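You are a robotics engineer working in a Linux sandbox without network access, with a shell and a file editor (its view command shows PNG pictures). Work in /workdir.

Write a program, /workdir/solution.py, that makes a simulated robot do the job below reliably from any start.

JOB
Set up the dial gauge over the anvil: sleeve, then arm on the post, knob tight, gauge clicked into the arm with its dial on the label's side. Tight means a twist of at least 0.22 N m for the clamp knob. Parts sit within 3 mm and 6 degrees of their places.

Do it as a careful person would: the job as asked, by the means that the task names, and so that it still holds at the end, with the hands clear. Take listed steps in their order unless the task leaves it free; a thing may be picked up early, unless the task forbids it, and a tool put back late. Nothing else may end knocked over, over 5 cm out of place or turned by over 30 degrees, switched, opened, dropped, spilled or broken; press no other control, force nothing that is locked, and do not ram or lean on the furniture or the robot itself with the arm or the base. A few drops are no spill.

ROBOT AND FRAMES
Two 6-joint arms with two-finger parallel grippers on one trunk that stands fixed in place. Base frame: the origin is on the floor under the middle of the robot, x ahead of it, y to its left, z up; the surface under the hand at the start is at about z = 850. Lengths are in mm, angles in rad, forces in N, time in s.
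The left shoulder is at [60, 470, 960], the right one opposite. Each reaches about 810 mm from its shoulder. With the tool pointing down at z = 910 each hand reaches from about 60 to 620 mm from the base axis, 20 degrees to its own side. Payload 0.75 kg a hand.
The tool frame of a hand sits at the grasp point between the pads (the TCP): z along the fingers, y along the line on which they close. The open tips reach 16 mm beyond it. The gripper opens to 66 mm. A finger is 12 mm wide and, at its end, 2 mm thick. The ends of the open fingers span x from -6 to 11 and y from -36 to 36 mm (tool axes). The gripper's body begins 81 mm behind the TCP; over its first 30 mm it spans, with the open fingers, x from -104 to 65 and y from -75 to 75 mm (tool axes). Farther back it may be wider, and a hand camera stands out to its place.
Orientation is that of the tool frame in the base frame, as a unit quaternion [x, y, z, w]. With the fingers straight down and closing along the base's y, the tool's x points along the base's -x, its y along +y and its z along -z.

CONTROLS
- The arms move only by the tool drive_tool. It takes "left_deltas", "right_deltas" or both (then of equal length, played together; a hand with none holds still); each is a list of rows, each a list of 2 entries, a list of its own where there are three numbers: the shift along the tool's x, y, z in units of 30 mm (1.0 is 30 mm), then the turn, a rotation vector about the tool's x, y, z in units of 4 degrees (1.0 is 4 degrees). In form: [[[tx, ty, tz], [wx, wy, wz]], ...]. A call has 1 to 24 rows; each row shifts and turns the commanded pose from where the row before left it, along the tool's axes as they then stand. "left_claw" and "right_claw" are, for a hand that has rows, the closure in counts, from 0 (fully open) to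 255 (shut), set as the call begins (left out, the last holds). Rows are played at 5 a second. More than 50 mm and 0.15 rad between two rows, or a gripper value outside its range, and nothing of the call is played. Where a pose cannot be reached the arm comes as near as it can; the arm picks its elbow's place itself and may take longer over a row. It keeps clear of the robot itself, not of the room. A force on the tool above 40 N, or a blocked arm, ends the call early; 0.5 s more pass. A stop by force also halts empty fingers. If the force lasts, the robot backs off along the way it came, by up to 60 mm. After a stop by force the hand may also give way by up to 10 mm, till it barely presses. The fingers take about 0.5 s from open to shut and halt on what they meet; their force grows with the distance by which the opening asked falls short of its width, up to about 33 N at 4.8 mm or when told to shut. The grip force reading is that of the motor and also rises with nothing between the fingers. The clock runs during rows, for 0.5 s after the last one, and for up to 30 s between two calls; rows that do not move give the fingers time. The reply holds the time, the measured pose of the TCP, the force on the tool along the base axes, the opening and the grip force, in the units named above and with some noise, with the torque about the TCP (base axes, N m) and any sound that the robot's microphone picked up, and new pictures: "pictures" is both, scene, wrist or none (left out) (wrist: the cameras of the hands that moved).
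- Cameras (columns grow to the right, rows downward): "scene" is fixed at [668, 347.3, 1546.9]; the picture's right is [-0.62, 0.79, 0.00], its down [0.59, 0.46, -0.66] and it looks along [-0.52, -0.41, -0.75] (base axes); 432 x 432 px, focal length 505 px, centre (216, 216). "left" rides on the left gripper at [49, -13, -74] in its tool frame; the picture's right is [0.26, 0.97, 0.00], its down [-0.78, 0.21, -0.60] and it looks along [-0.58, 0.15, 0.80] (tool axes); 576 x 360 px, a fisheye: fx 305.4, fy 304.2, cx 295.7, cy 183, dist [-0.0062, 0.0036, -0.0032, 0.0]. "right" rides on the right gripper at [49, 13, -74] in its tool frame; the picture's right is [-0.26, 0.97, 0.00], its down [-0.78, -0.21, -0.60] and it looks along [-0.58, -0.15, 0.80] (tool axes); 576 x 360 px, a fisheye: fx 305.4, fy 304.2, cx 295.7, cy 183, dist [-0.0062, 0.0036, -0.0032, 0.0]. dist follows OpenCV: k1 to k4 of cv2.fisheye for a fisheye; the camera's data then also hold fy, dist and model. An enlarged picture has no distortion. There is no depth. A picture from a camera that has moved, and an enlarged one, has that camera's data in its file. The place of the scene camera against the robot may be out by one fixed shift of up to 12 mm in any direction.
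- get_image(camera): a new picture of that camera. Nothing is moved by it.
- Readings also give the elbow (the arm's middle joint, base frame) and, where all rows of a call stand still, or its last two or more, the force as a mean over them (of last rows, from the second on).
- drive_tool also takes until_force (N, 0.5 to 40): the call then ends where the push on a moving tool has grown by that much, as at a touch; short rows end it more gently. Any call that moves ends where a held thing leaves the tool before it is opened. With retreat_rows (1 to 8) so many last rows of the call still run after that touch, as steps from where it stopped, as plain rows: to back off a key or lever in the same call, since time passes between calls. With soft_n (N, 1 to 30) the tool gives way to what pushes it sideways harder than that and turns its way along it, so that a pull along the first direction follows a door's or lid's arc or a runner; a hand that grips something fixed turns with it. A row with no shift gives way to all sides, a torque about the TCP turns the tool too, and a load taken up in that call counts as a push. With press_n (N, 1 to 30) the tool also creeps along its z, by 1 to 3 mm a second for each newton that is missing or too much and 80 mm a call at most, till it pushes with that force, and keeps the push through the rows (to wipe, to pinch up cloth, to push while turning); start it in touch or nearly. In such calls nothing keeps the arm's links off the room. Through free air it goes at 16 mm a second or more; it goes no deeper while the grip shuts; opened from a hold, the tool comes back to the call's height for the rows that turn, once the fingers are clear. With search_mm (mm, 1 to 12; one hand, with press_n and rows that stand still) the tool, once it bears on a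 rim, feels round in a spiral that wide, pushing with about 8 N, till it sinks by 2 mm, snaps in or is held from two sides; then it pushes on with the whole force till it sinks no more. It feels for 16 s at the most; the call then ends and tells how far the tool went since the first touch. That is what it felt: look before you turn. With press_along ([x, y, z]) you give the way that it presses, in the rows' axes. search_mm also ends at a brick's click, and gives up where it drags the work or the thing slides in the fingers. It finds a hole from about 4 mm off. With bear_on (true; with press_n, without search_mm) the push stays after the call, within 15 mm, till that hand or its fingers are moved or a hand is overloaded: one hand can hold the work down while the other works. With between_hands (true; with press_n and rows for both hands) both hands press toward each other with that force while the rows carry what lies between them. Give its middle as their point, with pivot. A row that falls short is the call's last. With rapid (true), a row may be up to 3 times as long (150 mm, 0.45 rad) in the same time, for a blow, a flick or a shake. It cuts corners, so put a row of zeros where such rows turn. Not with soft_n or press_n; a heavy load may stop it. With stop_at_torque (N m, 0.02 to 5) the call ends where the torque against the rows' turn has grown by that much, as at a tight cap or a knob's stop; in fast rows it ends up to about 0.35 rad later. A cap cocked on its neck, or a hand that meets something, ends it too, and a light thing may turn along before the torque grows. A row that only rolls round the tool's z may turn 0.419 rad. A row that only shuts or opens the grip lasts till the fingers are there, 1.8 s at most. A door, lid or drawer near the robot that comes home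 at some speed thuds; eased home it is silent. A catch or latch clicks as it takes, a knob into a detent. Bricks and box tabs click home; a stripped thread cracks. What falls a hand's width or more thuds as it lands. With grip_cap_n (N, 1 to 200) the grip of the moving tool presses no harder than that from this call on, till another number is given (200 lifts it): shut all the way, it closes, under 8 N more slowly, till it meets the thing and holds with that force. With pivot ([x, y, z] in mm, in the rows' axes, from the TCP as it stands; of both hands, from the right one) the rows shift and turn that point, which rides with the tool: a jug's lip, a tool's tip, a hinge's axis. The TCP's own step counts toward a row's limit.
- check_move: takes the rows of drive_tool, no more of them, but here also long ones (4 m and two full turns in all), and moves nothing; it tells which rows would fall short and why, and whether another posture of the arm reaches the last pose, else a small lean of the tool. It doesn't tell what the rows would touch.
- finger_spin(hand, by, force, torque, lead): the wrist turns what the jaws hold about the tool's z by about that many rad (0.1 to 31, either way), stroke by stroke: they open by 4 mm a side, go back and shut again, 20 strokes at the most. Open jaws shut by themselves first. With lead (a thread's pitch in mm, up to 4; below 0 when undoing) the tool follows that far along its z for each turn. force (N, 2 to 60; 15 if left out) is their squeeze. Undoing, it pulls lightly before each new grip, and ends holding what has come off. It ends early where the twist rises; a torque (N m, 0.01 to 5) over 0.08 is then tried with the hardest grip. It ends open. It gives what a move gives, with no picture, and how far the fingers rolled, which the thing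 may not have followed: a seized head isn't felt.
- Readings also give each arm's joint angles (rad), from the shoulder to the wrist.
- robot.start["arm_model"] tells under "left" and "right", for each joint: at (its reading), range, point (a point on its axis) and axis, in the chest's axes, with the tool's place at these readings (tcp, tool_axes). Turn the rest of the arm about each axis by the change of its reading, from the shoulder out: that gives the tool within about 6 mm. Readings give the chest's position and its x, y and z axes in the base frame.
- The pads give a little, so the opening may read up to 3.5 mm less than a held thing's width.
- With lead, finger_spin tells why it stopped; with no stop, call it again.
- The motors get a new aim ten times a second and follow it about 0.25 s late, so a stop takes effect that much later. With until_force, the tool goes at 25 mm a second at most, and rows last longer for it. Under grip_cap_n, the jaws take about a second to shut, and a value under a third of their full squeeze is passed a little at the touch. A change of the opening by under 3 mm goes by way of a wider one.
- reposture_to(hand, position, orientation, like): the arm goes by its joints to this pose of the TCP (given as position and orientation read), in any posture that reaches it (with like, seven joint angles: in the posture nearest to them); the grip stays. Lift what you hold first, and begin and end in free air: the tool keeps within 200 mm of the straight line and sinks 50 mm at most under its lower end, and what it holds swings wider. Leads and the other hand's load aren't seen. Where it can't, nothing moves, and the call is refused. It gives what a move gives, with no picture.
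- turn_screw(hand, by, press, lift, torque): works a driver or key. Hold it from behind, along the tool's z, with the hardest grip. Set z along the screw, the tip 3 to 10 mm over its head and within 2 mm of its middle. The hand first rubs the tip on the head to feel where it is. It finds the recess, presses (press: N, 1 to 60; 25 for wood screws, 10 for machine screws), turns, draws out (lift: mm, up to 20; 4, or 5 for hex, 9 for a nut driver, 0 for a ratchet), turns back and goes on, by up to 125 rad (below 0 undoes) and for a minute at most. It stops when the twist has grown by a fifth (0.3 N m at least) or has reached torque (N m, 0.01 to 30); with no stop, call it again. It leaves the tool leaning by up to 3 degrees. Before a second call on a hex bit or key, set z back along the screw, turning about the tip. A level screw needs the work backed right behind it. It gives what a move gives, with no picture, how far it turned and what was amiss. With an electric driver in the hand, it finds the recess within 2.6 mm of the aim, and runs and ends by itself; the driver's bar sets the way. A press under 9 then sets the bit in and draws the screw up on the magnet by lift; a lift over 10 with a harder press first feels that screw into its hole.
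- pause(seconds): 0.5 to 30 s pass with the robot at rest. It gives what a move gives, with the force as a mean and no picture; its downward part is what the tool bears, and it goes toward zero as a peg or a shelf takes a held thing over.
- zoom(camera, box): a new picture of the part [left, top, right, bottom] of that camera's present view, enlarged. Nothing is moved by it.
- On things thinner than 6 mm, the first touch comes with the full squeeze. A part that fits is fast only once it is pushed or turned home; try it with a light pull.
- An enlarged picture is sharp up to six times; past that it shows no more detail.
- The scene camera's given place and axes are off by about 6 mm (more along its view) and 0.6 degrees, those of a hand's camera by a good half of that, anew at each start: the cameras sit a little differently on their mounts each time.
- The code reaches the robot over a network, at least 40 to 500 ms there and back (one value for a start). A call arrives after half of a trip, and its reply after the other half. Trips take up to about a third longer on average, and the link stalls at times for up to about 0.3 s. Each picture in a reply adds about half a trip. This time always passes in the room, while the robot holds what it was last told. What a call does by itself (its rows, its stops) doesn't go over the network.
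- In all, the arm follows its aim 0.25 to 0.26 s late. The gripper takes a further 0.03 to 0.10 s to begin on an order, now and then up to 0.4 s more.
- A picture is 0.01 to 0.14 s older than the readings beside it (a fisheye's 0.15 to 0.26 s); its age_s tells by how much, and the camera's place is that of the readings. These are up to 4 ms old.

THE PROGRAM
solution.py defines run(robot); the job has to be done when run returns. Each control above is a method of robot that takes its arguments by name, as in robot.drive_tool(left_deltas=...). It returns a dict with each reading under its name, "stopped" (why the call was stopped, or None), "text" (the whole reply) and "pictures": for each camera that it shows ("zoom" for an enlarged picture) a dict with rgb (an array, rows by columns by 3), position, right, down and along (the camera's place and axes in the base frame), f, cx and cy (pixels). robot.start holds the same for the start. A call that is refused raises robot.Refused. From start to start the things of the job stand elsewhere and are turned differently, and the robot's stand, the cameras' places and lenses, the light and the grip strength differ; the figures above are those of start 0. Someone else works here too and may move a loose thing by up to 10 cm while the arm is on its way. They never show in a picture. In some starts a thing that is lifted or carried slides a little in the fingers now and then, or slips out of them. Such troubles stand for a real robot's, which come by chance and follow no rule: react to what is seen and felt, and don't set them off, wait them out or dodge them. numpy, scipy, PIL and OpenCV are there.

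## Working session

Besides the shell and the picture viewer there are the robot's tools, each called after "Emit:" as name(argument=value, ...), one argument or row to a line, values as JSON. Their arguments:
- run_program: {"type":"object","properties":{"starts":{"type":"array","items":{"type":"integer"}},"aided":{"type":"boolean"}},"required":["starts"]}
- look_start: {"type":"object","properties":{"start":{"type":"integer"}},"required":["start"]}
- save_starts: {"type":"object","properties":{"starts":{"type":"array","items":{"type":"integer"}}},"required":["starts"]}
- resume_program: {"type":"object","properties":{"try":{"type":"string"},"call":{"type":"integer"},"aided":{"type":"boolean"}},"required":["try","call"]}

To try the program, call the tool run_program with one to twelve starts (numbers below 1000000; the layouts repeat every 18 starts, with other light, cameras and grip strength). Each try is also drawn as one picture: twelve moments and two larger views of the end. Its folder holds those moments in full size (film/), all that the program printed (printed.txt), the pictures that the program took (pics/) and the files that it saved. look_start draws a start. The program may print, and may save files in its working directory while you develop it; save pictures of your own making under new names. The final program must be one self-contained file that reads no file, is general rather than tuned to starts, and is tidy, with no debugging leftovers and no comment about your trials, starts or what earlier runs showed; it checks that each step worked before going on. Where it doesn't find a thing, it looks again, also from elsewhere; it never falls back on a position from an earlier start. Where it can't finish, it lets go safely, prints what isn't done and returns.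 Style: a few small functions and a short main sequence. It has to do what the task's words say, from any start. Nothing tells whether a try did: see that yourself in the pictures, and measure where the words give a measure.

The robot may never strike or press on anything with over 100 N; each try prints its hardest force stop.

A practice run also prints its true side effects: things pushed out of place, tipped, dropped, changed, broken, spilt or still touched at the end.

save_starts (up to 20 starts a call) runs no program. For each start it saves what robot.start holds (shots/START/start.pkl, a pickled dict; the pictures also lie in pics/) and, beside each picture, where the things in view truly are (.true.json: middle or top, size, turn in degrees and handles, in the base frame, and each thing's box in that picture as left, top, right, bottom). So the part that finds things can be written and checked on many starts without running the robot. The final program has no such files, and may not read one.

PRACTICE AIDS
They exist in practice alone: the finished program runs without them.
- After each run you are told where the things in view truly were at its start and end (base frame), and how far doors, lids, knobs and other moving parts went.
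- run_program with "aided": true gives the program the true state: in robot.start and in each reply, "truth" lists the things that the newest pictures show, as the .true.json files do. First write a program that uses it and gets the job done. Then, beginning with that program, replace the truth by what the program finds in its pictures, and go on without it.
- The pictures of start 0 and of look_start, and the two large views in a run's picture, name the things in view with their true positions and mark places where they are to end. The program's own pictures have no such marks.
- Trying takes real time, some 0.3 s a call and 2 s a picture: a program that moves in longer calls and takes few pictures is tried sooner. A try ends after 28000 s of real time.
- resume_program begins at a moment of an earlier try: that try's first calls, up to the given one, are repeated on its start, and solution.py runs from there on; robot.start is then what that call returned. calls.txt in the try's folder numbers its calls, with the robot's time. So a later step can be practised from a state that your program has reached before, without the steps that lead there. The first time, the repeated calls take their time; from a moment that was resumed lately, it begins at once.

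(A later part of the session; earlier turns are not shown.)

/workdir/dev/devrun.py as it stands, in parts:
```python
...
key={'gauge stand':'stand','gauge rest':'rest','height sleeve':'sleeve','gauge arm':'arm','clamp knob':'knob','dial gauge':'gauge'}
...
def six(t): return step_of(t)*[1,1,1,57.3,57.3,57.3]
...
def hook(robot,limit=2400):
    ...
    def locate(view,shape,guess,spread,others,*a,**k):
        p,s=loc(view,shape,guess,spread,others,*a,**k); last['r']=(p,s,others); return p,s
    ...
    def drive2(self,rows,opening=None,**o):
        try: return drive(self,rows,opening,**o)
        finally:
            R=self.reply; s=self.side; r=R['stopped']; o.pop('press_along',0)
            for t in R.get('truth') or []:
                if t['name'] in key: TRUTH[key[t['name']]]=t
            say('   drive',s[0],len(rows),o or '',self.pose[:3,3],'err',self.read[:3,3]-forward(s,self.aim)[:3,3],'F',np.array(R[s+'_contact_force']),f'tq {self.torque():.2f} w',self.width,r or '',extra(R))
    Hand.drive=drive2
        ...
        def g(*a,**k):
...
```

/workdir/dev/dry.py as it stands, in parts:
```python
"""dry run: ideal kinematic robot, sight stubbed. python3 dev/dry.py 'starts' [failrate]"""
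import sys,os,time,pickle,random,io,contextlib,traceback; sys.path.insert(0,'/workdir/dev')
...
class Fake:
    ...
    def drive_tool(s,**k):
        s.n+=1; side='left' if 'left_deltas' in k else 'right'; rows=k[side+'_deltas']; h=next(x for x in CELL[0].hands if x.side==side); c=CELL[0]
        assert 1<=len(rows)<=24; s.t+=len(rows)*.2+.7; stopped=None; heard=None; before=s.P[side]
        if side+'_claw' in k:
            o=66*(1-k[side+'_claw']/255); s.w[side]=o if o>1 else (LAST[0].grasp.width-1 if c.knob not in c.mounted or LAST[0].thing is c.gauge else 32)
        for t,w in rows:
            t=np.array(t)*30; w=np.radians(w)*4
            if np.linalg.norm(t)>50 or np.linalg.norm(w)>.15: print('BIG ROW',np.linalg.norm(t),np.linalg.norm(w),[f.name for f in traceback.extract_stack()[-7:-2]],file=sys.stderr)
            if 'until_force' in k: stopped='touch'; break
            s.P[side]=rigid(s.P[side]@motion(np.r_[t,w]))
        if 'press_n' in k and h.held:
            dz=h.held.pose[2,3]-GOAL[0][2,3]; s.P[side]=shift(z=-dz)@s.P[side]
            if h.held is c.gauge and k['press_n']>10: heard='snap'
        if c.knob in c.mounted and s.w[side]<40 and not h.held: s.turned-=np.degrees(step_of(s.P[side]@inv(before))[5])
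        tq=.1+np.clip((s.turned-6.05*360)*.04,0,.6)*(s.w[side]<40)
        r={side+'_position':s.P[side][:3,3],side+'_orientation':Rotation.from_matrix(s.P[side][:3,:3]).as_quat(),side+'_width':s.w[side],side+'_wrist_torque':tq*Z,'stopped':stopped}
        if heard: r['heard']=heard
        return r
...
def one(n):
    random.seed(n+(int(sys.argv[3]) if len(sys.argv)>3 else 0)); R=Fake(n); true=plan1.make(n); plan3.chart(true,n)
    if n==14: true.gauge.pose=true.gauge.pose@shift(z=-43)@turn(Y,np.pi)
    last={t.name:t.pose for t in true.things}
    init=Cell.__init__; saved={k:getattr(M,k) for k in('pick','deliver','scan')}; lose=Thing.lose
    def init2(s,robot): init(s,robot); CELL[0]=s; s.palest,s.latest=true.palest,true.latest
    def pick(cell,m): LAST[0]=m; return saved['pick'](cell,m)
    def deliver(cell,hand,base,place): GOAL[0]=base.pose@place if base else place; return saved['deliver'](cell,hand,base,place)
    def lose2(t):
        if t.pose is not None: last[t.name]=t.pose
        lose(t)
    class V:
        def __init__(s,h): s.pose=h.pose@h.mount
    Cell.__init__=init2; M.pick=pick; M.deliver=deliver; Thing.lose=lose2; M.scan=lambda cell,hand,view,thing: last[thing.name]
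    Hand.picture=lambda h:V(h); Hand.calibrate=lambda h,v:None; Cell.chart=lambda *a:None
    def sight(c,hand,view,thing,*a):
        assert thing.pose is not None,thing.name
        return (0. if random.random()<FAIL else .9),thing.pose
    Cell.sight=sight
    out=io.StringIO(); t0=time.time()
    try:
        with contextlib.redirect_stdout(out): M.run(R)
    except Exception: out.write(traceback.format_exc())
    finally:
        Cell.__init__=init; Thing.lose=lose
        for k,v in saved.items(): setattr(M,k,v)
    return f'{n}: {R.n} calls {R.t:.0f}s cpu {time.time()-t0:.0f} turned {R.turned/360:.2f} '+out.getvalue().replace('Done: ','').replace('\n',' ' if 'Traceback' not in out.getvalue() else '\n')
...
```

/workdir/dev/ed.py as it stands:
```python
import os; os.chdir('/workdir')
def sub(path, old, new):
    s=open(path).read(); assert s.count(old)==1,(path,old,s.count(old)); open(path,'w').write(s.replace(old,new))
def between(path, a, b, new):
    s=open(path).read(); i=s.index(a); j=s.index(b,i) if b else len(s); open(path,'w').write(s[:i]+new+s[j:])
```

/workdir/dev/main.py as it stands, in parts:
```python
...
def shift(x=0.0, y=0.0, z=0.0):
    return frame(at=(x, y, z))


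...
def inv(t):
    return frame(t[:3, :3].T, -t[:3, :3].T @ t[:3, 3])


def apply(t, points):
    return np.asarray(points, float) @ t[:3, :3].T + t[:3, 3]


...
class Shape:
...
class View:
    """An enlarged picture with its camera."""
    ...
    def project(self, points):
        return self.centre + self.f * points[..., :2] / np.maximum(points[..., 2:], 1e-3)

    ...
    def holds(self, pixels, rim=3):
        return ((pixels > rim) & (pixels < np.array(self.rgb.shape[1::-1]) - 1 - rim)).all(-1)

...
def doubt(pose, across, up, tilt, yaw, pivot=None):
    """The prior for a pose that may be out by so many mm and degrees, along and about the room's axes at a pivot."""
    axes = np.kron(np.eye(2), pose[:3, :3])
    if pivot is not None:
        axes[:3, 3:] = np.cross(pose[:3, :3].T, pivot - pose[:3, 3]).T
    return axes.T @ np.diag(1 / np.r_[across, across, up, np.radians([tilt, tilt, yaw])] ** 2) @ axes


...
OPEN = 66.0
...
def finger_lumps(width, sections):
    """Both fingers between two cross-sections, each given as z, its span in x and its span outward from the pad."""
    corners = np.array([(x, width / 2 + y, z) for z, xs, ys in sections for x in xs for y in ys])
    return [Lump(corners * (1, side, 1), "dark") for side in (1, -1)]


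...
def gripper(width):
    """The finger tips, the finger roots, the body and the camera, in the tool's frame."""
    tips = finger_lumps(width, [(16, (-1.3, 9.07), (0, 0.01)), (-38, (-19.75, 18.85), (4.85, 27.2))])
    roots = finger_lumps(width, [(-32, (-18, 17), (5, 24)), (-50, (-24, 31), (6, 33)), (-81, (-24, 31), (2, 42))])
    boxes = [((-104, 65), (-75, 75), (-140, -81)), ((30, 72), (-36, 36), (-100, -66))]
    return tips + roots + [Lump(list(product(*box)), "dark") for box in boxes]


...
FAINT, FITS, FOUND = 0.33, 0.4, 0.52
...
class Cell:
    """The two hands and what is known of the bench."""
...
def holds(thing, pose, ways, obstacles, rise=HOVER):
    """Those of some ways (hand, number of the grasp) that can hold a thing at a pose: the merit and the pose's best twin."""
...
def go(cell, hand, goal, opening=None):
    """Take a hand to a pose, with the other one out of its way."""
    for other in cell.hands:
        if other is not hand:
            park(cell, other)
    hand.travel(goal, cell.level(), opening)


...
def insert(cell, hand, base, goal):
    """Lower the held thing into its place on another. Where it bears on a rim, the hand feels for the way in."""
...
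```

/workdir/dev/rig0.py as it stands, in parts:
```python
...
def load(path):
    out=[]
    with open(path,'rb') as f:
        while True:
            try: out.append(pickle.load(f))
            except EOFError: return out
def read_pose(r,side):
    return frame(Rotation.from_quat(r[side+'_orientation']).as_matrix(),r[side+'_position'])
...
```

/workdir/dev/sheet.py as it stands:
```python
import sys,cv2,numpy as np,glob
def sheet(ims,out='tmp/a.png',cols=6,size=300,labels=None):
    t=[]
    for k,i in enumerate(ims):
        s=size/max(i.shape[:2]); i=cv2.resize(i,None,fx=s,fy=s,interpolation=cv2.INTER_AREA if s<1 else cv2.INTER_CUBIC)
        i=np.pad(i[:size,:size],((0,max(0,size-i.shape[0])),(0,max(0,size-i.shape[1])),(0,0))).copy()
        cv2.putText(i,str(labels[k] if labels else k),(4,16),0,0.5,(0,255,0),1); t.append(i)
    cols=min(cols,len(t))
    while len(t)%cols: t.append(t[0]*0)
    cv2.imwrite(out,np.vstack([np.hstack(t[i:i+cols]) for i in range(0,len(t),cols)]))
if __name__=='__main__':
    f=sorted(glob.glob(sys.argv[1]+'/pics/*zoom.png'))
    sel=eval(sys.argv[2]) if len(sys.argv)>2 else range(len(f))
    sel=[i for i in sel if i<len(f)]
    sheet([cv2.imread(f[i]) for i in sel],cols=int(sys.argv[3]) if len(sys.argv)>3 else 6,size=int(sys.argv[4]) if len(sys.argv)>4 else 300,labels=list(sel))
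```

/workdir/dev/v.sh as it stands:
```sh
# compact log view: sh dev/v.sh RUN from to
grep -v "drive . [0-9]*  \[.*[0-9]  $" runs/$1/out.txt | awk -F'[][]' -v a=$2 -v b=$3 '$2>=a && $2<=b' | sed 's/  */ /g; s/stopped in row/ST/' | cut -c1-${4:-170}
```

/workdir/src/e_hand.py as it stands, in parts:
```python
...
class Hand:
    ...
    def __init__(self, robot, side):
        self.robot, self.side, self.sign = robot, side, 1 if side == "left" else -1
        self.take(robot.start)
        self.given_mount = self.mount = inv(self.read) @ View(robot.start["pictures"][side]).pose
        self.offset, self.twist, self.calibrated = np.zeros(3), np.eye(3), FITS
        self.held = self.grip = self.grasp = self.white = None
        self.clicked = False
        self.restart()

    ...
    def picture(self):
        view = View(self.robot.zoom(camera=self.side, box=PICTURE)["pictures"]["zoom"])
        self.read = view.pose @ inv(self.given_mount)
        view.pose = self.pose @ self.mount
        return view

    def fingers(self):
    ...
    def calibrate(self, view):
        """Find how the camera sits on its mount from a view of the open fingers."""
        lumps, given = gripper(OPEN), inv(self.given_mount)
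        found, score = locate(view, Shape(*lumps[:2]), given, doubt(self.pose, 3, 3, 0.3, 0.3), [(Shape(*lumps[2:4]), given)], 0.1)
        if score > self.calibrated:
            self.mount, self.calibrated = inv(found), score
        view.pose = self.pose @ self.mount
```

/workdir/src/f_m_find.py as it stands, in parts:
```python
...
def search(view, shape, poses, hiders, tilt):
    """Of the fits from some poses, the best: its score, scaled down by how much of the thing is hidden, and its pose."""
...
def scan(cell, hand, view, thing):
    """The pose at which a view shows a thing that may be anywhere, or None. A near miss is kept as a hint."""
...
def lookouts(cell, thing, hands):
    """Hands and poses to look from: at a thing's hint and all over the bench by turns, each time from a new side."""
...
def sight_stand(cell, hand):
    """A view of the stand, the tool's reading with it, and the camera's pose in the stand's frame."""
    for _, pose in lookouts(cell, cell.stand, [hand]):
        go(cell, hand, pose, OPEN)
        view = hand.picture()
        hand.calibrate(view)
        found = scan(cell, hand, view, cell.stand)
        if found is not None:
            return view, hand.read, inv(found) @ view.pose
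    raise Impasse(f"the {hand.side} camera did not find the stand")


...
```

View /workdir/tmp/a.png

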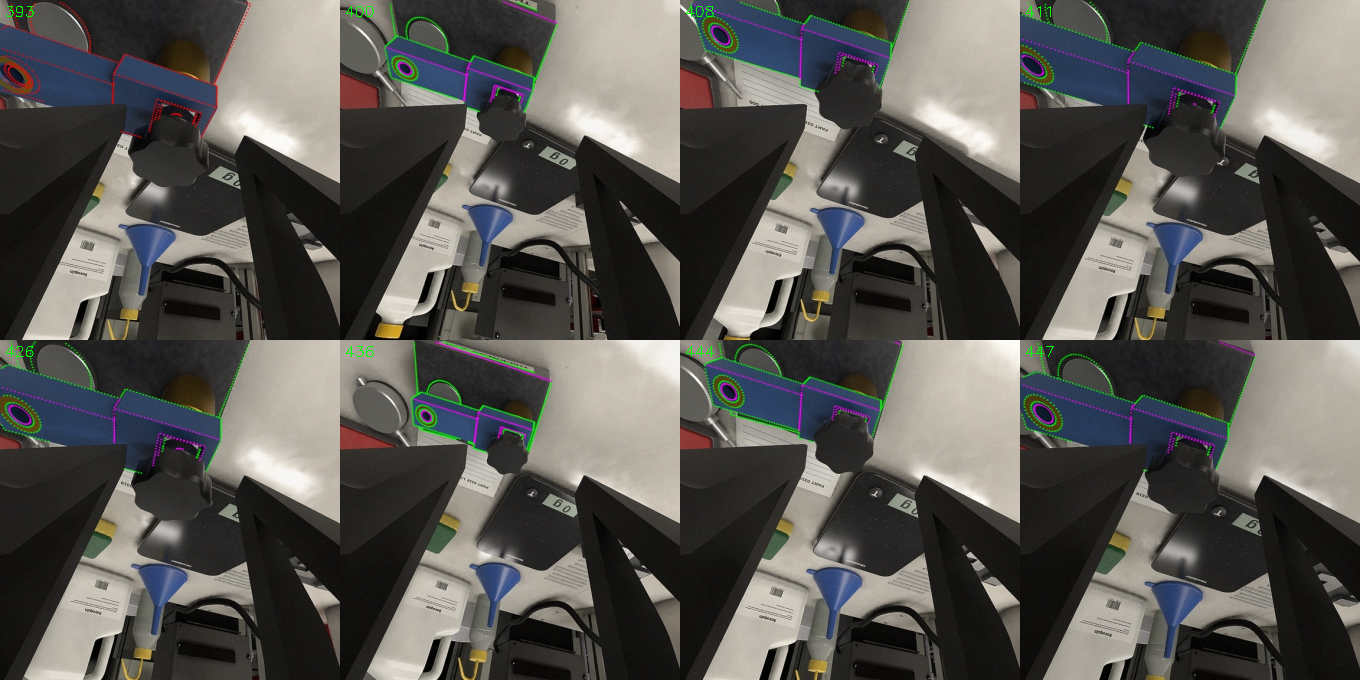

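```bash
cd /workdir; export OMP_NUM_THREADS=1 OPENBLAS_NUM_THREADS=1
cat > dev/mount.py <<'E'
import sys,glob; sys.path.insert(0,'/workdir/dev')
from devrun import *
from rig0 import load
from sheet import sheet
def one(folder):
    L=load(folder+'/log.pkl'); ck=pickle.load(open(folder+'/ck_fit_partsleeve.pkl','rb')); out=[]; ims=[]
    for h in ck['hands']:
        side=h['side']; g=inv(h['given_mount']); w=66; res=[]
        for i,(n,k,r) in enumerate(L):
            w=r.get(side+'_width',w)
            if n=='zoom' and k['camera']==side and len(res)<14 and w>40 and not 54<w<57:
                v=View(r['pictures']['zoom']); lumps=finger_lumps(w,[(16,(-1.3,9.07),(0,.01)),(-38,(-19.75,18.85),(4.85,27.2))]); roots=gripper(round(w))[2:4]
                p,s=locate(v,Shape(*lumps),g,doubt(np.eye(4),3,3,.3,.3),[(Shape(*roots),g)],.1); res.append(np.r_[six(inv(g)@p),s*10,w])
        res=np.array(res); good=res[res[:,6]>6]
        out.append(f"{folder[-7:]} {side[0]} used {six(inv(g)@inv(h['mount']))[:3]} {h['calibrated']:.2f} median {np.median(good,0)[:3]} sd {good.std(0)[:3]} n {len(good)}/{len(res)}")
    return '\n'.join(out)
if __name__=='__main__':
    import multiprocessing as mp
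    with mp.Pool(2) as p: print('\n'.join(p.map(one,sorted(glob.glob('/workdir/runs/'+sys.argv[1]+'*')))))
E
python3 dev/mount.py 031 2>&1 | grep -v Warn; grep "see l stand\|see r stand" runs/031_start50/out.txt | head -36 | cut -c1-90 | tr -s ' ' | paste - - 
```

```text
start36 l used [ 0.1  3.7 -1.4] 0.78 median [ 0.2  3.7 -1.5] sd [0.1 0.1 0.2] n 13/14
start36 r used [-6.4 -0.6  6.8] 0.82 median [-6.3 -0.6  6.6] sd [0.1 0.0 0.2] n 13/14
start38 l used [ 0.3  0.6 -2.4] 0.89 median [ 0.3  0.6 -2.5] sd [0.0 0.0 0.1] n 8/9
start38 r used [ 1.6 -1.3  0.4] 0.90 median [ 1.6 -1.3  0.2] sd [0.0 0.0 0.1] n 14/14
start39 l used [-1.8 -0.5  4.5] 0.87 median [-1.6 -0.5  4.3] sd [2.5 0.5 5.7] n 14/14
start39 r used [ 3.2  0.1 -4.7] 0.91 median [ 3.2  0.1 -4.7] sd [0.1 0.0 0.1] n 12/14
start43 l used [-0.2  4.3 -8.2] 0.67 median [-0.2  4.3 -8.2] sd [0.1 0.0 0.1] n 13/14
start43 r used [ 5.1 -3.3 -2.2] 0.89 median [ 5.1 -3.3 -2.2] sd [0.0 0.0 0.1] n 9/14
start44 l used [-2.1 -1.4  0.3] 0.81 median [-2.2 -1.4  0.2] sd [0.1 0.0 0.3] n 14/14
start44 r used [-1.5 -1.9  2.1] 0.91 median [-1.4 -1.8  1.8] sd [0.1 0.0 0.1] n 13/14
start45 l used [-0.4  0.0  0.9] 0.93 median [-0.4  0.0  0.9] sd [0.0 0.0 0.1] n 13/14
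start45 r used [ 1.9  4.9 -3.8] 0.90 median [ 1.9  4.8 -3.8] sd [0.0 0.0 0.1] n 10/10
start46 l used [-0.7 -0.1  2.1] 0.78 median [-0.7 -0.1  1.9] sd [0.0 0.0 0.1] n 14/14
start46 r used [ 1.6  4.3 -0.6] 0.92 median [ 1.7  4.3 -0.8] sd [0.0 0.0 0.1] n 10/14
start47 l used [ 0.7  2.2 -1.4] 0.89 median [ 0.8  2.2 -1.5] sd [0.0 0.0 0.1] n 7/12
start47 r used [-0.1  4.7  2.3] 0.90 median [0.0 4.7 1.9] sd [0.2 0.0 0.4] n 14/14
start49 l used [-1.1 -0.4 -7.1] 0.78 median [-1.1 -0.4 -7.2] sd [0.0 0.0 0.1] n 14/14
start49 r used [ 2.7 -1.6  4.2] 0.90 median [ 2.6 -1.6  4.4] sd [0.0 0.0 0.1] n 14/14
start50 l used [ 2.9 -2.9  4.3] 0.44 median [ 7.6 -0.4 -8.5] sd [0.0 0.0 0.1] n 11/14
start50 r used [ 0.0 -1.8 -2.0] 0.89 median [ 0.0 -1.8 -2.0] sd [0.1 0.0 0.2] n 8/8
start52 l used [-4.8  1.9  7.3] 0.88 median [-4.8  1.9  7.3] sd [0.7 0.7 1.6] n 13/14
start52 r used [ 7.1 -2.3 -5.0] 0.89 median [ 7.1 -2.3 -5.0] sd [0.0 0.0 0.1] n 14/14
start53 l used [-1.7  2.6 -0.7] 0.81 median [-1.7  2.6 -0.7] sd [0.7 0.7 1.6] n 11/11
start53 r used [ 1.8  0.3 -7.0] 0.87 median [ 1.9  0.3 -7.2] sd [0.1 0.0 0.1] n 14/14
[15] see l stand 0.88 602 [-0.9 -0.4 0.2 -0.1 -0.0 0.0] 	[18] see l stand 0.78 846 [ 7.2 2.7 0.6 -0.0 0.1 -0.2] 
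[23] see r stand 0.84 869 [-4.3 6.8 -0.7 -0.1 0.2 0.2] 	[26] see r stand out of view
[38] see r stand 0.91 274 [ 7.7 -7.9 1.7 -0.2 -0.3 -0.3] 	[42] see r stand 0.93 204 [-0.0 0.6 0.0 -0.5 -0.2 0.1] 
[46] see r stand 0.87 271 [ 0.6 -0.5 0.2 0.2 0.3 0.0] 	[49] see r stand 0.87 266 [ 0.5 -0.2 0.2 0.1 0.1 -0.0] 
[51] see r stand 0.87 264 [ 0.4 -0.4 1.3 0.2 -0.0 -0.0] 	[55] see r stand 0.75 362 [-0.1 0.6 -0.9 -0.2 0.0 -0.6] 
[61] see r stand 0.82 401 [-0.5 1.7 -0.6 -0.0 0.0 0.1] 	[65] see r stand 0.97 155 [-2.6 1.6 -1.6 0.2 -0.7 -0.4] 
[81] see r stand 0.83 290 [-0.7 -2.8 1.4 0.2 -0.6 0.2] 	[85] see r stand 0.86 187 [ 1.2 0.0 0.5 0.0 -0.1 -0.0] 
[90] see r stand 0.91 217 [ 0.5 -0.1 -0.2 -0.1 -0.0 0.1] 	[93] see r stand 0.89 215 [ 0.6 -0.5 0.1 -0.0 0.0 0.0] 
[95] see r stand 0.90 210 [-0.7 0.5 -0.5 -0.0 0.1 -0.0] 	[98] see r stand 0.89 247 [ 0.4 0.1 0.6 -0.1 -0.1 -0.0] 
[104] see r stand 0.95 321 [-0.4 0.3 -0.7 0.0 -0.0 0.1] 	[109] see l stand out of view
[124] see l stand 0.72 643 [-1.5 0.7 -0.6 0.2 0.9 -0.3] 	[127] see l stand 0.80 440 [-2.5 -1.7 -1.3 0.3 -0.1 -0.2] 
[131] see l stand 0.84 364 [-0.3 0.2 0.1 0.0 0.0 -0.1] 	[133] see l stand 0.87 400 [ 0.1 0.2 0.2 0.0 0.0 -0.2] 
[140] see l stand 0.93 555 [ 2.3 0.9 -0.8 -0.5 0.1 0.3] 	[143] see l stand 0.83 529 [-15.5 -7.4 1.7 -1.4 -1.3 -1.5] 
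[151] see l stand 0.80 207 [ 0.9 -2.0 1.3 0.1 1.2 0.6] 	[153] see l stand 0.78 392 [-0.9 -1.0 -1.3 0.2 0.1 -0.5] 
[164] see l stand 0.72 441 [ 2.1 1.4 2.3 -0.0 0.0 1.3] 	[174] see l stand 0.76 416 [ 0.9 -0.1 1.6 -0.0 0.0 0.8] 
[185] see l stand 0.67 430 [ 0.5 1.4 2.1 -0.0 -0.0 1.0] 	[199] see l stand 0.72 443 [ 2.5 1.7 0.9 -0.0 -0.0 1.3] 
[209] see l stand 0.73 420 [ 0.7 0.1 1.3 -0.0 -0.0 0.2] 	[219] see l stand 0.72 410 [ 0.7 0.6 1.0 -0.0 -0.0 0.1] 
[230] see l stand 0.37 414 [-0.0 1.4 4.2 -0.0 -0.0 0.6] REJECTED	[236] see l stand 0.79 690 [ 0.3 7.5 0.5 0.1 -1.0 1.6] 
```

```bash
cd /workdir; export OMP_NUM_THREADS=1 OPENBLAS_NUM_THREADS=1
python3 - <<'E'
import sys; sys.path.insert(0,'dev')
from ed import *
between('src/e_hand.py','        found, score = locate(view, Shape(*lumps[:2])','        view.pose = self.pose @ self.mount\n\n' if 0 else None,'''        for guess in (shift(z=z) @ given for z in (0, -5, 5, -10, 10)):
            prior, roots = doubt(self.pose, 3, 3, 0.3, 0.3), [(Shape(*lumps[2:4]), guess)]
            found, score = locate(view, Shape(*lumps[:2]), guess, prior, roots, 0.1)
            if score > self.calibrated:
                self.mount, self.calibrated = inv(found), score
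        view.pose = self.pose @ self.mount
''')
sub('src/e_hand.py','np.eye(3), FITS','np.eye(3), 0.0')
sub('src/f_m_find.py','''    for _, pose in lookouts(cell, cell.stand, [hand]):
        go(cell, hand, pose, OPEN)
        view = hand.picture()
        hand.calibrate(view)
        found = scan(cell, hand, view, cell.stand)
''','''    for count, (_, pose) in enumerate(lookouts(cell, cell.stand, [hand])):
        go(cell, hand, pose, OPEN)
        view = hand.picture()
        hand.calibrate(view)
        found = scan(cell, hand, view, cell.stand) if hand.calibrated > 0.65 or count > 3 else None
''')
sub('dev/dry.py','Hand.calibrate=lambda h,v:None','Hand.calibrate=lambda h,v:setattr(h,"calibrated",1)')
E
sh build.sh
cat > tmp/m2.py <<'E'
import sys,glob; sys.path.insert(0,'/workdir/dev')
from devrun import *
from rig0 import load
def one(folder):
    L=load(folder+'/log.pkl'); out=folder[-7:]
    class R: start=L[0][2]
    for h in Cell(R).hands:
        r=next(r for n,k,r in L if n=='zoom' and k['camera']==h.side); h.calibrate(View(r['pictures']['zoom'])); out+=f" {six(inv(inv(h.given_mount))@inv(h.mount))[:3]} {h.calibrated:.2f}"
    return out
import multiprocessing as mp
with mp.Pool(2) as p: print('\n'.join(p.map(one,sorted(glob.glob('/workdir/runs/031*')))))
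E
python3 tmp/m2.py; sh dev/v.sh 031_start47 318 360 150 | cut -c1-170
```

```text
start36 [ 0.1  3.7 -1.4] 0.78 [-6.4 -0.6  6.9] 0.84
start38 [ 0.3  0.6 -2.4] 0.78 [ 1.6 -1.3  0.4] 0.90
start39 [-1.8 -0.5  4.6] 0.73 [ 3.2  0.1 -4.7] 0.91
start43 [-0.2  4.3 -8.2] 0.67 [ 5.1 -3.3 -2.2] 0.90
start44 [-2.1 -1.4  0.3] 0.81 [-1.5 -1.9  2.2] 0.91
start45 [-0.4  0.0  0.9] 0.93 [ 1.9  4.9 -3.8] 0.90
start46 [-0.7 -0.1  2.1] 0.78 [ 1.6  4.3 -0.6] 0.93
start47 [ 0.7  2.2 -1.4] 0.77 [-0.1  4.7  2.3] 0.90
start49 [-1.1 -0.4 -7.1] 0.79 [ 2.7 -1.5  4.2] 0.91
start50 [ 7.6 -0.4 -8.6] 0.68 [ 0.0 -1.8 -2.0] 0.89
start52 [-4.8  1.9  7.3] 0.71 [ 7.1 -2.3 -5.0] 0.89
start53 [-1.7  2.6 -0.7] 0.81 [ 1.8  0.3 -7.1] 0.87
[319] CHECK_CLAMP right
[319] checkpoint check_clamp
[322] see r stand 0.67 725 [-4.4 2.7 -1.5 -0.5 -2.3 -2.7] 
[322] see r stand 0.58 274 [ 0.5 -0.0 -0.4 0.0 -0.0 0.2] 
[322] see r arm 0.79 388 [-0.0 0.3 0.3 -0.1 0.1 -0.5] 
[322] see r knob 0.64 114 [ 2.5 -5.9 0.1 0.2 0.4 10.6] 
[322] see r knob 0.66 114 [ 1.6 1.9 -0.0 0.2 0.4 -6.0] 
[322] see r knob 0.67 114 [ 3.0 9.8 -0.1 0.2 0.5 -22.7] 
[322] see r knob 0.30 127 [-1.8 0.7 -1.5 0.3 -0.4 -4.7] REJECTED
[322] see r knob 0.49 116 [-2.2 1.3 -3.3 0.4 -0.5 -7.4] 
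[322] see r knob 0.31 128 [-0.0 -5.9 -1.2 -0.2 -0.3 14.1] REJECTED
[322] miss 1.2 up -0.4 ang 11.6
[322] FIT_PART gauge
[322] checkpoint fit_partgauge
[322] NEXT_MOVE gauge
[322] gauge left -20 open 66.0 at [397.8 33.7 860.0] tool z [ 0.6 -0.3 -0.8] -> None [260.0 80.0 860.0] [-0.6 -0.2 -0.8] cpu 74
[322] PICK
[327] see l stand 0.83 220 [ 0.9 -9.0 12.4 1.2 -1.0 -1.3] 
[327] see l gauge 0.76 389 [ 2.3 -2.0 -2.4 -1.1 0.9 1.3] 
[327] see l gauge 0.76 389 [ 1.0 1.3 -2.5 -1.2 0.9 0.0] 
[331] see l gauge 0.75 414 [-0.5 -0.6 0.7 -0.2 -0.1 -0.2] 
[338] see l gauge 0.62 471 [-0.4 -0.5 -0.2 -0.1 -0.3 -0.3] 
[338] PUT_DOWN left
[342] see l gauge 0.55 472 [ 0.5 0.2 -0.0 0.1 -0.1 0.0] 
[342] see l stand out of view
[344] drive l 8 {'press_n': 3} [266.0 82.9 858.4] err [ 2.1 1.5 -16.7] F [ 0.6 -0.6 1.7] tq -0.06 w 52.6 
[344] RELEASE left
[345] drive l 6 {'until_force': 0.8} [265.8 82.6 857.8] err [0.0 0.0 0.0] F [-0.4 0.5 -0.3] tq 0.02 w 52.6 ST 3 (left hand): the force on the tool cha
[348] NEXT_MOVE gauge
[348] TROUBLE next_move neither hand can take the gauge
[348] TROUBLE fit_part neither hand can take the gauge
```

```bash
cd /workdir; grep -n "FIT_PART gauge" runs/031_start43/out.txt; awk '/FIT_PART gauge/{p=1} p' runs/031_start43/out.txt | grep -v "drive . [0-9]*  \[.*[0-9]  $" | sed 's/  */ /g; s/stopped in row/ST/; s/drive //' | cut -c1-190 | head -90
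```

```text
588:[434] FIT_PART gauge
794:[561] FIT_PART gauge
[434] FIT_PART gauge
[434] checkpoint fit_partgauge
[434] NEXT_MOVE gauge
[434] gauge right -5 open 66.0 at [245.2 85.1 860.0] tool z [ 0.2 0.1 -1.0] -> stand [405.5 -12.0 975.0] [ 1.0 0.0 -0.2] cpu 134
[434] PICK
[440] see r stand 0.86 269 [12.2 -1.4 3.7 -0.1 -0.5 -0.0] 
[440] see r gauge 0.72 453 [ 2.1 0.1 -1.8 0.0 0.2 3.2] 
[440] see r gauge 0.73 453 [ 0.2 0.0 -1.8 -0.0 0.2 0.0] 
[444] see r gauge 0.73 438 [-0.6 -0.4 -0.1 0.1 0.0 0.3] 
[450] see r gauge 0.70 390 [ 0.6 -1.1 0.4 -0.2 -0.1 -0.0] 
[450] INSERT right stand
[454] see r gauge 0.63 391 [ 2.1 1.3 5.4 -1.1 6.2 -1.1] 
[454] see r stand 0.74 620 [-3.4 -1.7 4.6 1.6 -2.2 -3.9] 
[458] see r gauge 0.68 388 [-1.0 -1.3 -6.3 -0.3 0.1 -0.5] 
[458] see r stand 0.68 446 [-3.1 0.0 3.1 0.2 -0.5 0.3] 
[458] LINE_UP right stand
[461] see r gauge 0.65 389 [-0.1 -0.0 0.0 0.1 -0.4 0.1] 
[461] see r stand 0.68 448 [-0.2 -0.0 0.4 0.1 -0.1 0.1] 
[461] miss 1.5 up 1.0 ang 0.2
[465] see r gauge 0.64 388 [ 0.1 -0.0 -0.1 -0.0 0.3 0.0] 
[465] see r stand 0.69 444 [ 0.0 -0.1 0.1 0.1 -0.1 0.0] 
[465] miss 1.4 up 0.2 ang 0.2
[468] see r gauge 0.64 388 [0.0 0.0 0.0 0.0 0.0 0.0] 
[468] see r stand 0.69 443 [-0.3 0.1 0.1 0.1 -0.0 -0.0] 
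[468] miss 2.2 up 1.0 ang 0.3
[470] see r gauge 0.64 388 [-0.0 0.0 0.0 0.0 -0.1 -0.0] 
[470] see r stand 0.69 453 [ 0.0 0.2 -0.3 -0.0 -0.1 0.0] 
[470] miss 0.8 up 0.5 ang 0.1
[471] r 22 {'press_n': 4} [397.1 -12.2 994.1] err [ 2.0 1.0 -32.9] F [-2.5 -0.4 4.9] tq -0.04 w 52.5 
[471] miss 2.0 up 20.5 ang 1.0
[472] r 8 {'press_n': 8, 'search_mm': 3} [396.2 -11.5 973.6] err [ 0.0 -0.0 0.0] F [-1.0 -1.4 0.1] tq 0.13 w 52.5 ST 8 (right hand): it sank and bears again, or is held from two sides; the c
[472] miss 1.7 up 0.3 ang 2.1
[472] miss 1.7 up 0.3 ang 2.1
[473] r 8 {'press_n': 12} [395.9 -11.6 973.4] err [-0.3 -0.1 -0.2] F [-4.9 -8.7 11.9] tq 0.06 w 52.5 
[473] miss 1.4 up 0.4 ang 4.1
[474] r 8 {'press_n': 18} [396.4 -11.5 973.1] err [ 0.5 0.1 -0.3] F [ -4.9 -10.5 17.8] tq 0.02 w 52.5 
[474] miss 1.7 up 0.3 ang 5.1
[475] r 8 {'press_n': 25} [397.9 -10.9 971.9] err [ 1.5 0.6 -1.2] F [ -8.8 -15.2 25.1] tq 0.04 w 52.5 
[476] see r gauge 0.65 310 [-0.6 0.2 2.6 -2.2 8.6 -0.4] 
[476] see r stand 0.81 240 [ 1.1 2.2 1.2 0.0 -0.2 0.2] 
[477] r 6 {'until_force': 0.8} [396.5 -13.2 970.5] err [ 0.0 -0.0 0.0] F [-2.0 -2.3 1.0] tq 0.11 w 52.5 ST 3 (right hand): the force on the tool changed by as much as was asked; the commande
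[480] see r gauge 0.68 364 [-0.0 0.1 0.1 0.3 -0.3 -0.1] 
[480] see r stand 0.69 450 [-1.9 -2.0 -0.5 0.5 -0.0 -0.2] 
[480] LINE_UP right stand
[484] see r gauge 0.66 366 [-0.1 -0.1 -0.1 -0.5 -0.6 0.3] 
[484] see r stand 0.71 431 [-0.0 0.5 0.1 -0.1 -0.0 0.1] 
[484] miss 1.1 up 0.7 ang 0.8
[486] see r gauge 0.66 364 [ 0.1 0.0 0.0 -0.0 0.4 0.0] 
[486] see r stand 0.70 435 [-0.1 0.1 0.1 -0.0 0.0 0.0] 
[486] miss 1.7 up 1.4 ang 0.7
[488] see r gauge 0.66 365 [-0.1 -0.0 -0.0 0.1 -0.3 -0.0] 
[488] see r stand 0.69 437 [-0.1 0.1 -0.0 -0.0 0.0 0.0] 
[488] miss 0.8 up 1.4 ang 0.2
[489] r 22 {'press_n': 4} [397.5 -12.2 990.0] err [ 1.5 1.1 -34.0] F [-3.2 0.0 4.9] tq -0.05 w 52.5 
[489] miss 1.8 up 19.1 ang 1.2
[490] r 8 {'press_n': 8, 'search_mm': 3} [398.5 -12.3 971.1] err [0.0 0.0 0.0] F [-1.2 -1.9 0.9] tq 0.10 w 52.5 ST 8 (right hand): it sank and bears again, or is held from two sides; the com
[490] miss 2.9 up -0.3 ang 2.3
[490] miss 2.9 up -0.3 ang 2.3
[491] r 8 {'press_n': 12} [398.0 -12.4 971.3] err [-0.5 -0.1 0.2] F [ -4.7 -10.0 12.0] tq 0.71 w 52.5 
[491] miss 2.3 up 0.0 ang 1.7
[492] r 8 {'press_n': 18} [397.9 -12.5 971.3] err [-0.1 -0.1 0.0] F [ -5.5 -10.5 16.3] tq 1.01 w 52.5 
[492] miss 2.2 up 0.0 ang 1.4
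[493] r 8 {'press_n': 25} [397.6 -12.5 971.9] err [-0.3 -0.0 0.6] F [ -7.9 -15.8 25.6] tq 1.34 w 52.5 
[494] see r gauge 0.65 312 [ 0.0 0.1 0.2 0.7 0.5 -0.1] 
[494] see r stand 0.80 240 [ 1.4 1.6 0.2 -0.1 -0.2 0.2] 
[495] r 6 {'until_force': 0.8} [395.8 -14.3 971.8] err [ 0.0 0.0 -0.0] F [-1.4 -2.6 1.3] tq 0.13 w 52.5 ST 3 (right hand): the force on the tool changed by as much as was asked; the commande
[498] see r gauge 0.67 368 [-0.0 0.1 0.0 0.1 -0.7 -0.3] 
[498] see r stand 0.68 475 [-1.3 -2.2 -0.4 0.2 0.2 -0.3] 
[498] LINE_UP right stand
[504] see r gauge 0.66 364 [ 0.0 -0.0 0.0 -0.3 0.3 0.2] 
[504] see r stand 0.70 430 [-0.3 0.5 0.3 -0.0 -0.0 0.1] 
[504] miss 1.0 up 1.3 ang 0.6
[507] see r gauge 0.66 364 [ 0.0 -0.0 -0.0 -0.0 -0.1 0.1] 
[507] see r stand 0.69 431 [ 0.3 0.2 -0.2 -0.0 -0.0 0.1] 
[507] miss 1.4 up 0.0 ang 0.4
[512] see r gauge 0.68 364 [-0.0 0.0 0.0 -0.0 0.1 -0.1] 
[512] see r stand 0.70 436 [-0.2 -0.1 0.1 -0.0 0.0 0.0] 
[512] miss 1.5 up 2.2 ang 0.4
[518] see r gauge 0.66 366 [-0.0 -0.1 -0.1 0.2 -0.4 0.2] 
[518] see r stand 0.69 432 [ 0.0 0.2 0.1 -0.0 0.0 0.0] 
[518] miss 1.0 up 1.0 ang 0.3
[520] see r gauge 0.67 366 [-0.0 -0.0 -0.0 0.1 -0.2 0.1] 
[520] see r stand 0.69 433 [ 0.3 -0.1 0.0 0.0 -0.0 0.0] 
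[520] miss 0.8 up 0.4 ang 0.3
[521] r 22 {'press_n': 4} [397.0 -12.1 983.5] err [ 1.3 1.2 -40.4] F [-1.0 -1.1 1.7] tq -0.02 w 52.5 
[521] miss 1.6 up 12.7 ang 0.8
[522] r 8 {'press_n': 8, 'search_mm': 3} [398.2 -15.2 971.2] err [ 1.2 -3.1 -12.3] F [ 4.7 14.0 7.0] tq -0.05 w 52.5 the right tool went since the first touch: [1.1, -3.1, -2.8]
[522] miss 2.7 up 0.1 ang 2.7
[522] miss 2.7 up 0.1 ang 2.7
[523] r 8 {'press_n': 12} [397.9 -15.6 971.3] err [-0.3 -0.4 0.1] F [ 1.1 5.4 13.8] tq 0.17 w 52.5 
```

```bash
cd /workdir; export OMP_NUM_THREADS=1 OPENBLAS_NUM_THREADS=1; sed -i 's/hand.calibrated > 0.65/hand.calibrated > 0.6/' src/f_m_find.py
cat > dev/snap.py <<'E'
"""the presses of the gauge into the arm, with truth"""
import sys,glob,re; sys.path.insert(0,'/workdir/dev')
from devrun import *
from rig0 import load,read_pose
for folder in sorted(sum((glob.glob('/workdir/runs/'+a+'*') for a in sys.argv[1:]),[])):
    L=load(folder+'/log.pkl'); m=re.search(r'\[(\d+)\] FIT_PART gauge',open(folder+'/out.txt').read())
    if not m: continue
    print(folder[-11:])
    for i,(n,k,r) in enumerate(L):
        if i>int(m[1]) and (k.get('press_n',0)>3 or r.get('heard')):
            side='left' if 'left_deltas' in k else 'right'; T={key.get(t['name']):t for t in r.get('truth',[])}; g,a,s=T.get('gauge'),T.get('arm'),T.get('stand')
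            if g and a and np.linalg.norm(np.subtract(g['centre'],a['centre'])[:2])<60: print('  ',i,k.get('press_n'),'S' if 'search_mm' in k else '',r.get('heard') or '','| g',g['centre'],g['yaw'],g['tilt'],'a',a['centre'],a['yaw'],a['tilt'],'F',r[side+'_contact_force'],read_pose(r,side)[:3,2])
E
python3 dev/snap.py 031 | sed 's/\.0//g'
```

```text
031_start36
   421 4   | g [401, -15, 973] -89 4 a [400, 24, 934] -90 0 F [-0.9, -0.6, 5] [ 0.9  0.1 -0.5]
   422 8 S  | g [401, -16, 962] -89 6 a [400, 24, 934] -90 0 F [0, -2.7, -0.8] [ 0.9  0.1 -0.5]
   423 8 S  | g [402, -16, 956] -87 5 a [400, 24, 934] -90 0 F [-9.1, -5.3, 8.5] [ 0.9  0.1 -0.4]
   424 12   | g [402, -15, 955] -86 5 a [400, 24, 934] -90 0 F [-8.8, 2.4, 12.4] [ 0.9  0.1 -0.4]
   425 18  snap | g [400, -14, 954] -91 1 a [400, 24, 934] -90 0 F [-8.4, 1.7, 15.1] [ 0.9  0.1 -0.4]
031_start38
   400 4   | g [397, -114, 974] -95 1 a [400, -77, 934] -96 0 F [-2.2, 0.4, 5.9] [ 1 -0.1 -0.1]
   401 8 S snap | g [396, -115, 954] -95 0 a [401, -77, 934] -96 0 F [-0.6, -0.3, -0.6] [ 1 -0.1 -0.1]
031_start39
   406 4   | g [407, -61, 975] -88 1 a [405, -25, 934] -89 0 F [-3, 0.4, 4.7] [ 0.9  0.3 -0.2]
   407 8 S snap | g [406, -63, 954] -86 1 a [405, -25, 934] -89 0 F [-1.8, -1, 2] [ 0.9  0.3 -0.2]
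031_start43
   471 4   | g [402, -16, 974] -91 1 a [401, 23, 934] -90 180 F [-2.5, -0.4, 4.9] [ 1 -0 -0]
   472 8 S  | g [401, -16, 954] -91 1 a [401, 23, 934] -90 180 F [-1, -1.4, 0.1] [ 1 -0  0]
   473 12   | g [400, -16, 954] -92 2 a [401, 23, 934] -90 180 F [-4.9, -8.7, 11.9] [ 1 -0  0]
   474 18   | g [401, -16, 954] -92 2 a [401, 23, 934] -90 180 F [-4.9, -10.5, 17.8] [ 1 -0  0.1]
   475 25   | g [401, -16, 954] -92 3 a [401, 23, 934] -90 180 F [-8.8, -15.2, 25.1] [ 1 -0  0.1]
   489 4   | g [401, -16, 973] -91 1 a [401, 23, 934] -90 180 F [-3.2, 0, 4.9] [ 1 -0  0.1]
   490 8 S  | g [401, -16, 954] -91 3 a [401, 23, 934] -90 180 F [-1.2, -1.9, 0.9] [ 1 -0  0.1]
   491 12   | g [401, -16, 954] -91 2 a [401, 23, 934] -90 180 F [-4.7, -10, 12] [ 1 -0  0.1]
   492 18   | g [401, -16, 954] -91 2 a [401, 23, 934] -90 180 F [-5.5, -10.5, 16.3] [ 1 -0  0.1]
   493 25   | g [400, -16, 955] -91 2 a [401, 23, 934] -90 180 F [-7.9, -15.8, 25.6] [ 1 -0  0.1]
   521 4   | g [401, -16, 967] -91 0 a [401, 23, 934] -90 180 F [-1, -1.1, 1.7] [ 1 -0  0.1]
   522 8 S  | g [401, -18, 954] -89 3 a [401, 22, 934] -90 180 F [4.7, 14, 7] [1 0 0.1]
   523 12   | g [401, -18, 954] -89 4 a [401, 22, 934] -90 180 F [1.1, 5.4, 13.8] [1 0 0.1]
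   524 18   | g [401, -18, 954] -89 4 a [401, 22, 934] -90 180 F [1.9, 4.7, 18.3] [1 0 0.1]
   525 25   | g [401, -18, 954] -89 4 a [401, 22, 934] -90 180 F [-1.3, -1.3, 26.6] [1 0 0.1]
   541 4   | g [401, -17, 973] -91 1 a [401, 22, 934] -90 180 F [-2.3, -2, 5.6] [ 1 -0  0.1]
   542 8 S  | g [401, -17, 954] -91 2 a [401, 22, 934] -90 180 F [-0.7, -1.8, 0.2] [ 1 -0  0.1]
   543 12   | g [400, -17, 955] -91 2 a [401, 22, 934] -90 180 F [-4.8, -9.9, 11.6] [ 1 -0  0.1]
   544 18   | g [400, -17, 955] -91 2 a [401, 22, 934] -90 180 F [-6.1, -12.8, 15.8] [ 1 -0  0.1]
   545 25   | g [400, -17, 956] -91 2 a [401, 22, 934] -90 180 F [-9.9, -18.1, 25.5] [ 1 -0  0.1]
031_start44
   532 4   | g [459, -57, 975] -90 3 a [457, -22, 934] -88 0 F [-2.2, -0.8, 6.3] [ 1  0 -0.2]
   533 8 S  | g [458, -60, 954] -89 3 a [457, -22, 934] -88 0 F [-1.3, -0.2, 0.6] [ 1  0 -0.1]
   534 12  snap | g [458, -60, 954] -89 2 a [457, -22, 934] -88 0 F [-8.8, -11.1, 12.4] [ 1  0 -0.1]
031_start46
   497 4   | g [457, -68, 973] -89 1 a [456, -30, 934] -89 0 F [-2.4, -1.5, 4.6] [ 1 -0.1 -0.2]
   498 8 S  | g [456, -69, 953] -90 0 a [456, -30, 934] -89 0 F [-1.8, -1.5, -0.2] [ 1 -0.1 -0.2]
   499 12  snap | g [456, -69, 953] -90 0 a [456, -30, 934] -89 0 F [-5.1, -5.3, 12.5] [ 1 -0.1 -0.1]
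031_start47
031_start52
   539 4   | g [401, -115, 973] -93 2 a [403, -77, 934] -93 1 F [-2.7, -1.3, 5.6] [ 1 -0.1 -0.1]
   540 8 S snap | g [402, -116, 953] -93 1 a [404, -77, 934] -92 1 F [-1.2, -0.7, 0.6] [ 1 -0.1 -0.1]
031_start53
   431 4   | g [454, -119, 974] -90 1 a [454, -79, 934] -91 0 F [-0.7, 1.4, 4.5] [ 1  0 -0.1]
   432 8 S snap | g [453, -118, 953] -90 0 a [454, -79, 934] -91 0 F [0.1, 0.9, 1.2] [ 1  0.1 -0.1]
```

```bash
cd /workdir; export OMP_NUM_THREADS=1 OPENBLAS_NUM_THREADS=1
cat > dev/slips.py <<'E'
import sys,glob,re; sys.path.insert(0,'/workdir/dev')
from devrun import *
from rig0 import load,read_pose
for folder in sorted(sum((glob.glob('/workdir/runs/'+a+'*') for a in sys.argv[1:]),[])):
    t=open(folder+'/out.txt').read()
    for m in re.finditer(r'\[(\d+)\] TROUBLE fit_part the (\w+) slipped out of the (\w+)',t):
        L=load(folder+'/log.pkl'); n=int(m[1]); side=m[3]; print(folder[-11:],m[2],side)
        for i in list(range(n-5,n+3))+[n+8]:
            nm,k,r=L[i]
            if nm!='drive_tool': continue
            x=next((x for x in r.get('truth',[]) if key.get(x['name'])==m[2]),{})
            print('  ',i,r['t'],len(k.get(side+'_deltas',[])),r[side+'_position'],r[side+'_width'],r.get('heard') or '',(r['stopped'] or '')[:18],x.get('centre'),x.get('yaw'),x.get('tilt'))
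E
python3 dev/slips.py 031 030 012 | sed 's/\.0\b//g'; grep -c "see . \(sleeve\|arm\|knob\|gauge\)" runs/031_start45/out.txt; ls runs/031_start45/ov | head -30 | tr '\n' ' '; ls runs/031_start49/ov | head -30| tr '\n' ' '
```

```text
/030_start4 arm right
   116 237.5 5 [260.3, -149.1, 868.4] 48.2   [261, -191, 859] -91 0
   117 239.1 4 [261.2, -149.3, 867.7] 31.1   [262, -192, 859] -92 0
   118 241.2 7 [260.5, -150.9, 922] 31.1   [261, -193, 913] -91 0
   119 242.2 2 [261.5, -150.1, 924.1] 31.1   [262, -192, 915] -91 0
   121 245.2 14 [277, -131.7, 1025.4] 0  stopped in row 9 ( [244, -86, 866] -63 90
   122 246.7 4 [276, -132.1, 1024.5] 12.1   [244, -86, 866] -63 90
   123 251.9 23 [195.2, -213.3, 1065.5] 66.1   [244, -86, 866] -63 90
   129 265.1 0 [230.5, -373.8, 1077.6] 66.1   [244, -86, 866] -63 90
031_start43 arm left
   122 305.7 6 [253.4, -44.8, 899.6] 47.7   [292, -43, 859] -3 0
   123 307.4 5 [253, -45.6, 873.9] 47.7   [292, -43, 859] -3 0
   124 309.2 4 [252.4, -45.2, 872.5] 31.2   [292, -43, 859] -3 0
   125 311.5 7 [252.2, -43.3, 929.2] 31.2   [291, -42, 916] -2 0
   127 317.2 20 [395.3, 58.9, 1030.8] 0   [291, 132, 875] -68 135
   128 318.9 4 [395.3, 59.4, 1032.8] 12   [293, 150, 865] -50 172
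   129 320.7 0 [395.4, 59.4, 1032.9] 12   [293, 150, 865] -50 172
031_start45 sleeve left
   26 85.7 6 [313.7, 140.8, 901.5] 49.9   [310, 141, 867] -173 0
   27 87.5 6 [313, 140.5, 902.8] 49.9   [310, 141, 867] -173 0
   28 89.2 5 [311.1, 140.9, 875.9] 49.9   [310, 141, 867] -173 0
   29 90.8 4 [311, 140.9, 875.6] 33.2   [310, 142, 868] -173 0
   30 92.8 7 [311.3, 140, 932.2] 0   [288, 203, 869] -159 82
   31 94.5 4 [311.3, 139.7, 932.9] 12.1   [292, 202, 867] -160 90
   32 96.6 7 [311.5, 139.5, 992.8] 12.1   [292, 202, 867] -160 90
031_start49 sleeve right
   29 87.2 6 [344.7, -117.4, 898] 50   [342, -127, 867] 42 0
   30 88.8 5 [345.3, -116.4, 872.9] 50   [342, -127, 867] 42 0
   31 90.4 4 [344.7, -117, 871.5] 32.5   [344, -127, 868] 43 0
   32 92.4 7 [343.6, -116.9, 929] 32.5   [343, -127, 925] 43 0
   34 94.9 24 [345.1, -116.9, 1023.6] 0  stopped in row 7 ( [336, -157, 867] -28 90
   35 96.5 4 [344.9, -117.9, 1023.8] 12.1   [336, -157, 867] -28 90
   36 99 9 [266.6, -198.1, 1061.5] 66   [336, -157, 867] -28 90
   42 111.4 0 [234.4, -381.6, 1077.8] 66   [336, -157, 867] -28 90
4
005.jpg 010.jpg 015.jpg 018.jpg 021.jpg 025.jpg 035.jpg 038.jpg 041.jpg 044.jpg 048.jpg 054.jpg 059.jpg 062.jpg 067.jpg 072.jpg 075.jpg 078.jpg 081.jpg 084.jpg 088.jpg 094.jpg 099.jpg 102.jpg 107.jpg 112.jpg 115.jpg 118.jpg 123.jpg 126.jpg 005.jpg 010.jpg 015.jpg 018.jpg 023.jpg 026.jpg 033.jpg 038.jpg 043.jpg 046.jpg 049.jpg 054.jpg 057.jpg 061.jpg 067.jpg 072.jpg 077.jpg 082.jpg 087.jpg 090.jpg 093.jpg 098.jpg 101.jpg 105.jpg 111.jpg 116.jpg 121.jpg 124.jpg 127.jpg 132.jpg 
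```

```bash
cd /workdir; export OMP_NUM_THREADS=1 OPENBLAS_NUM_THREADS=1
python3 dev/views.py fallen 031_start45:33:150 031_start49:36:160 030_start4:123:260 031_start43:128:175 | cut -c1-100
cat > tmp/c1.py <<'E'
import sys; sys.path.insert(0,'/workdir/dev')
from devrun import *
from sheet import sheet
D=pickle.load(open('/workdir/tmp/fallen.pkl','rb')); by={}
for d in D:
    n='sleeve' if d['run'][-2:] in('45','49') else 'arm'; v=View(d['pic']); p=apply(inv(d['pose']),d['T'][n]['centre']); c=v.project(p)
    if not v.holds(c,30): continue
    k=v.f/p[2]*(35 if n=='sleeve' else 70); A=np.array([[120/k,0,120-c[0]*120/k],[0,120/k,120-c[1]*120/k]])
    im=cv2.warpAffine(v.rgb[...,::-1].copy(),A,(240,240),flags=cv2.INTER_CUBIC)
    if im.mean()>70: by.setdefault(d['run'],[]).append((p[2],im,f"{d['run'][-3:]} {d['i']}"))
r=[x for L in by.values() for x in (sorted(L,key=lambda x:x[0])+[(0,np.zeros((240,240,3),np.uint8),'')]*6)[:6]]
sheet([x[1] for x in r],out='/workdir/tmp/a.png',cols=6,size=240,labels=[x[2] for x in r])
E
python3 tmp/c1.py
```

```text
[('1_start45', 35), ('1_start45', 38), ('1_start45', 41), ('1_start45', 44), ('1_start45', 48), ('1_
```

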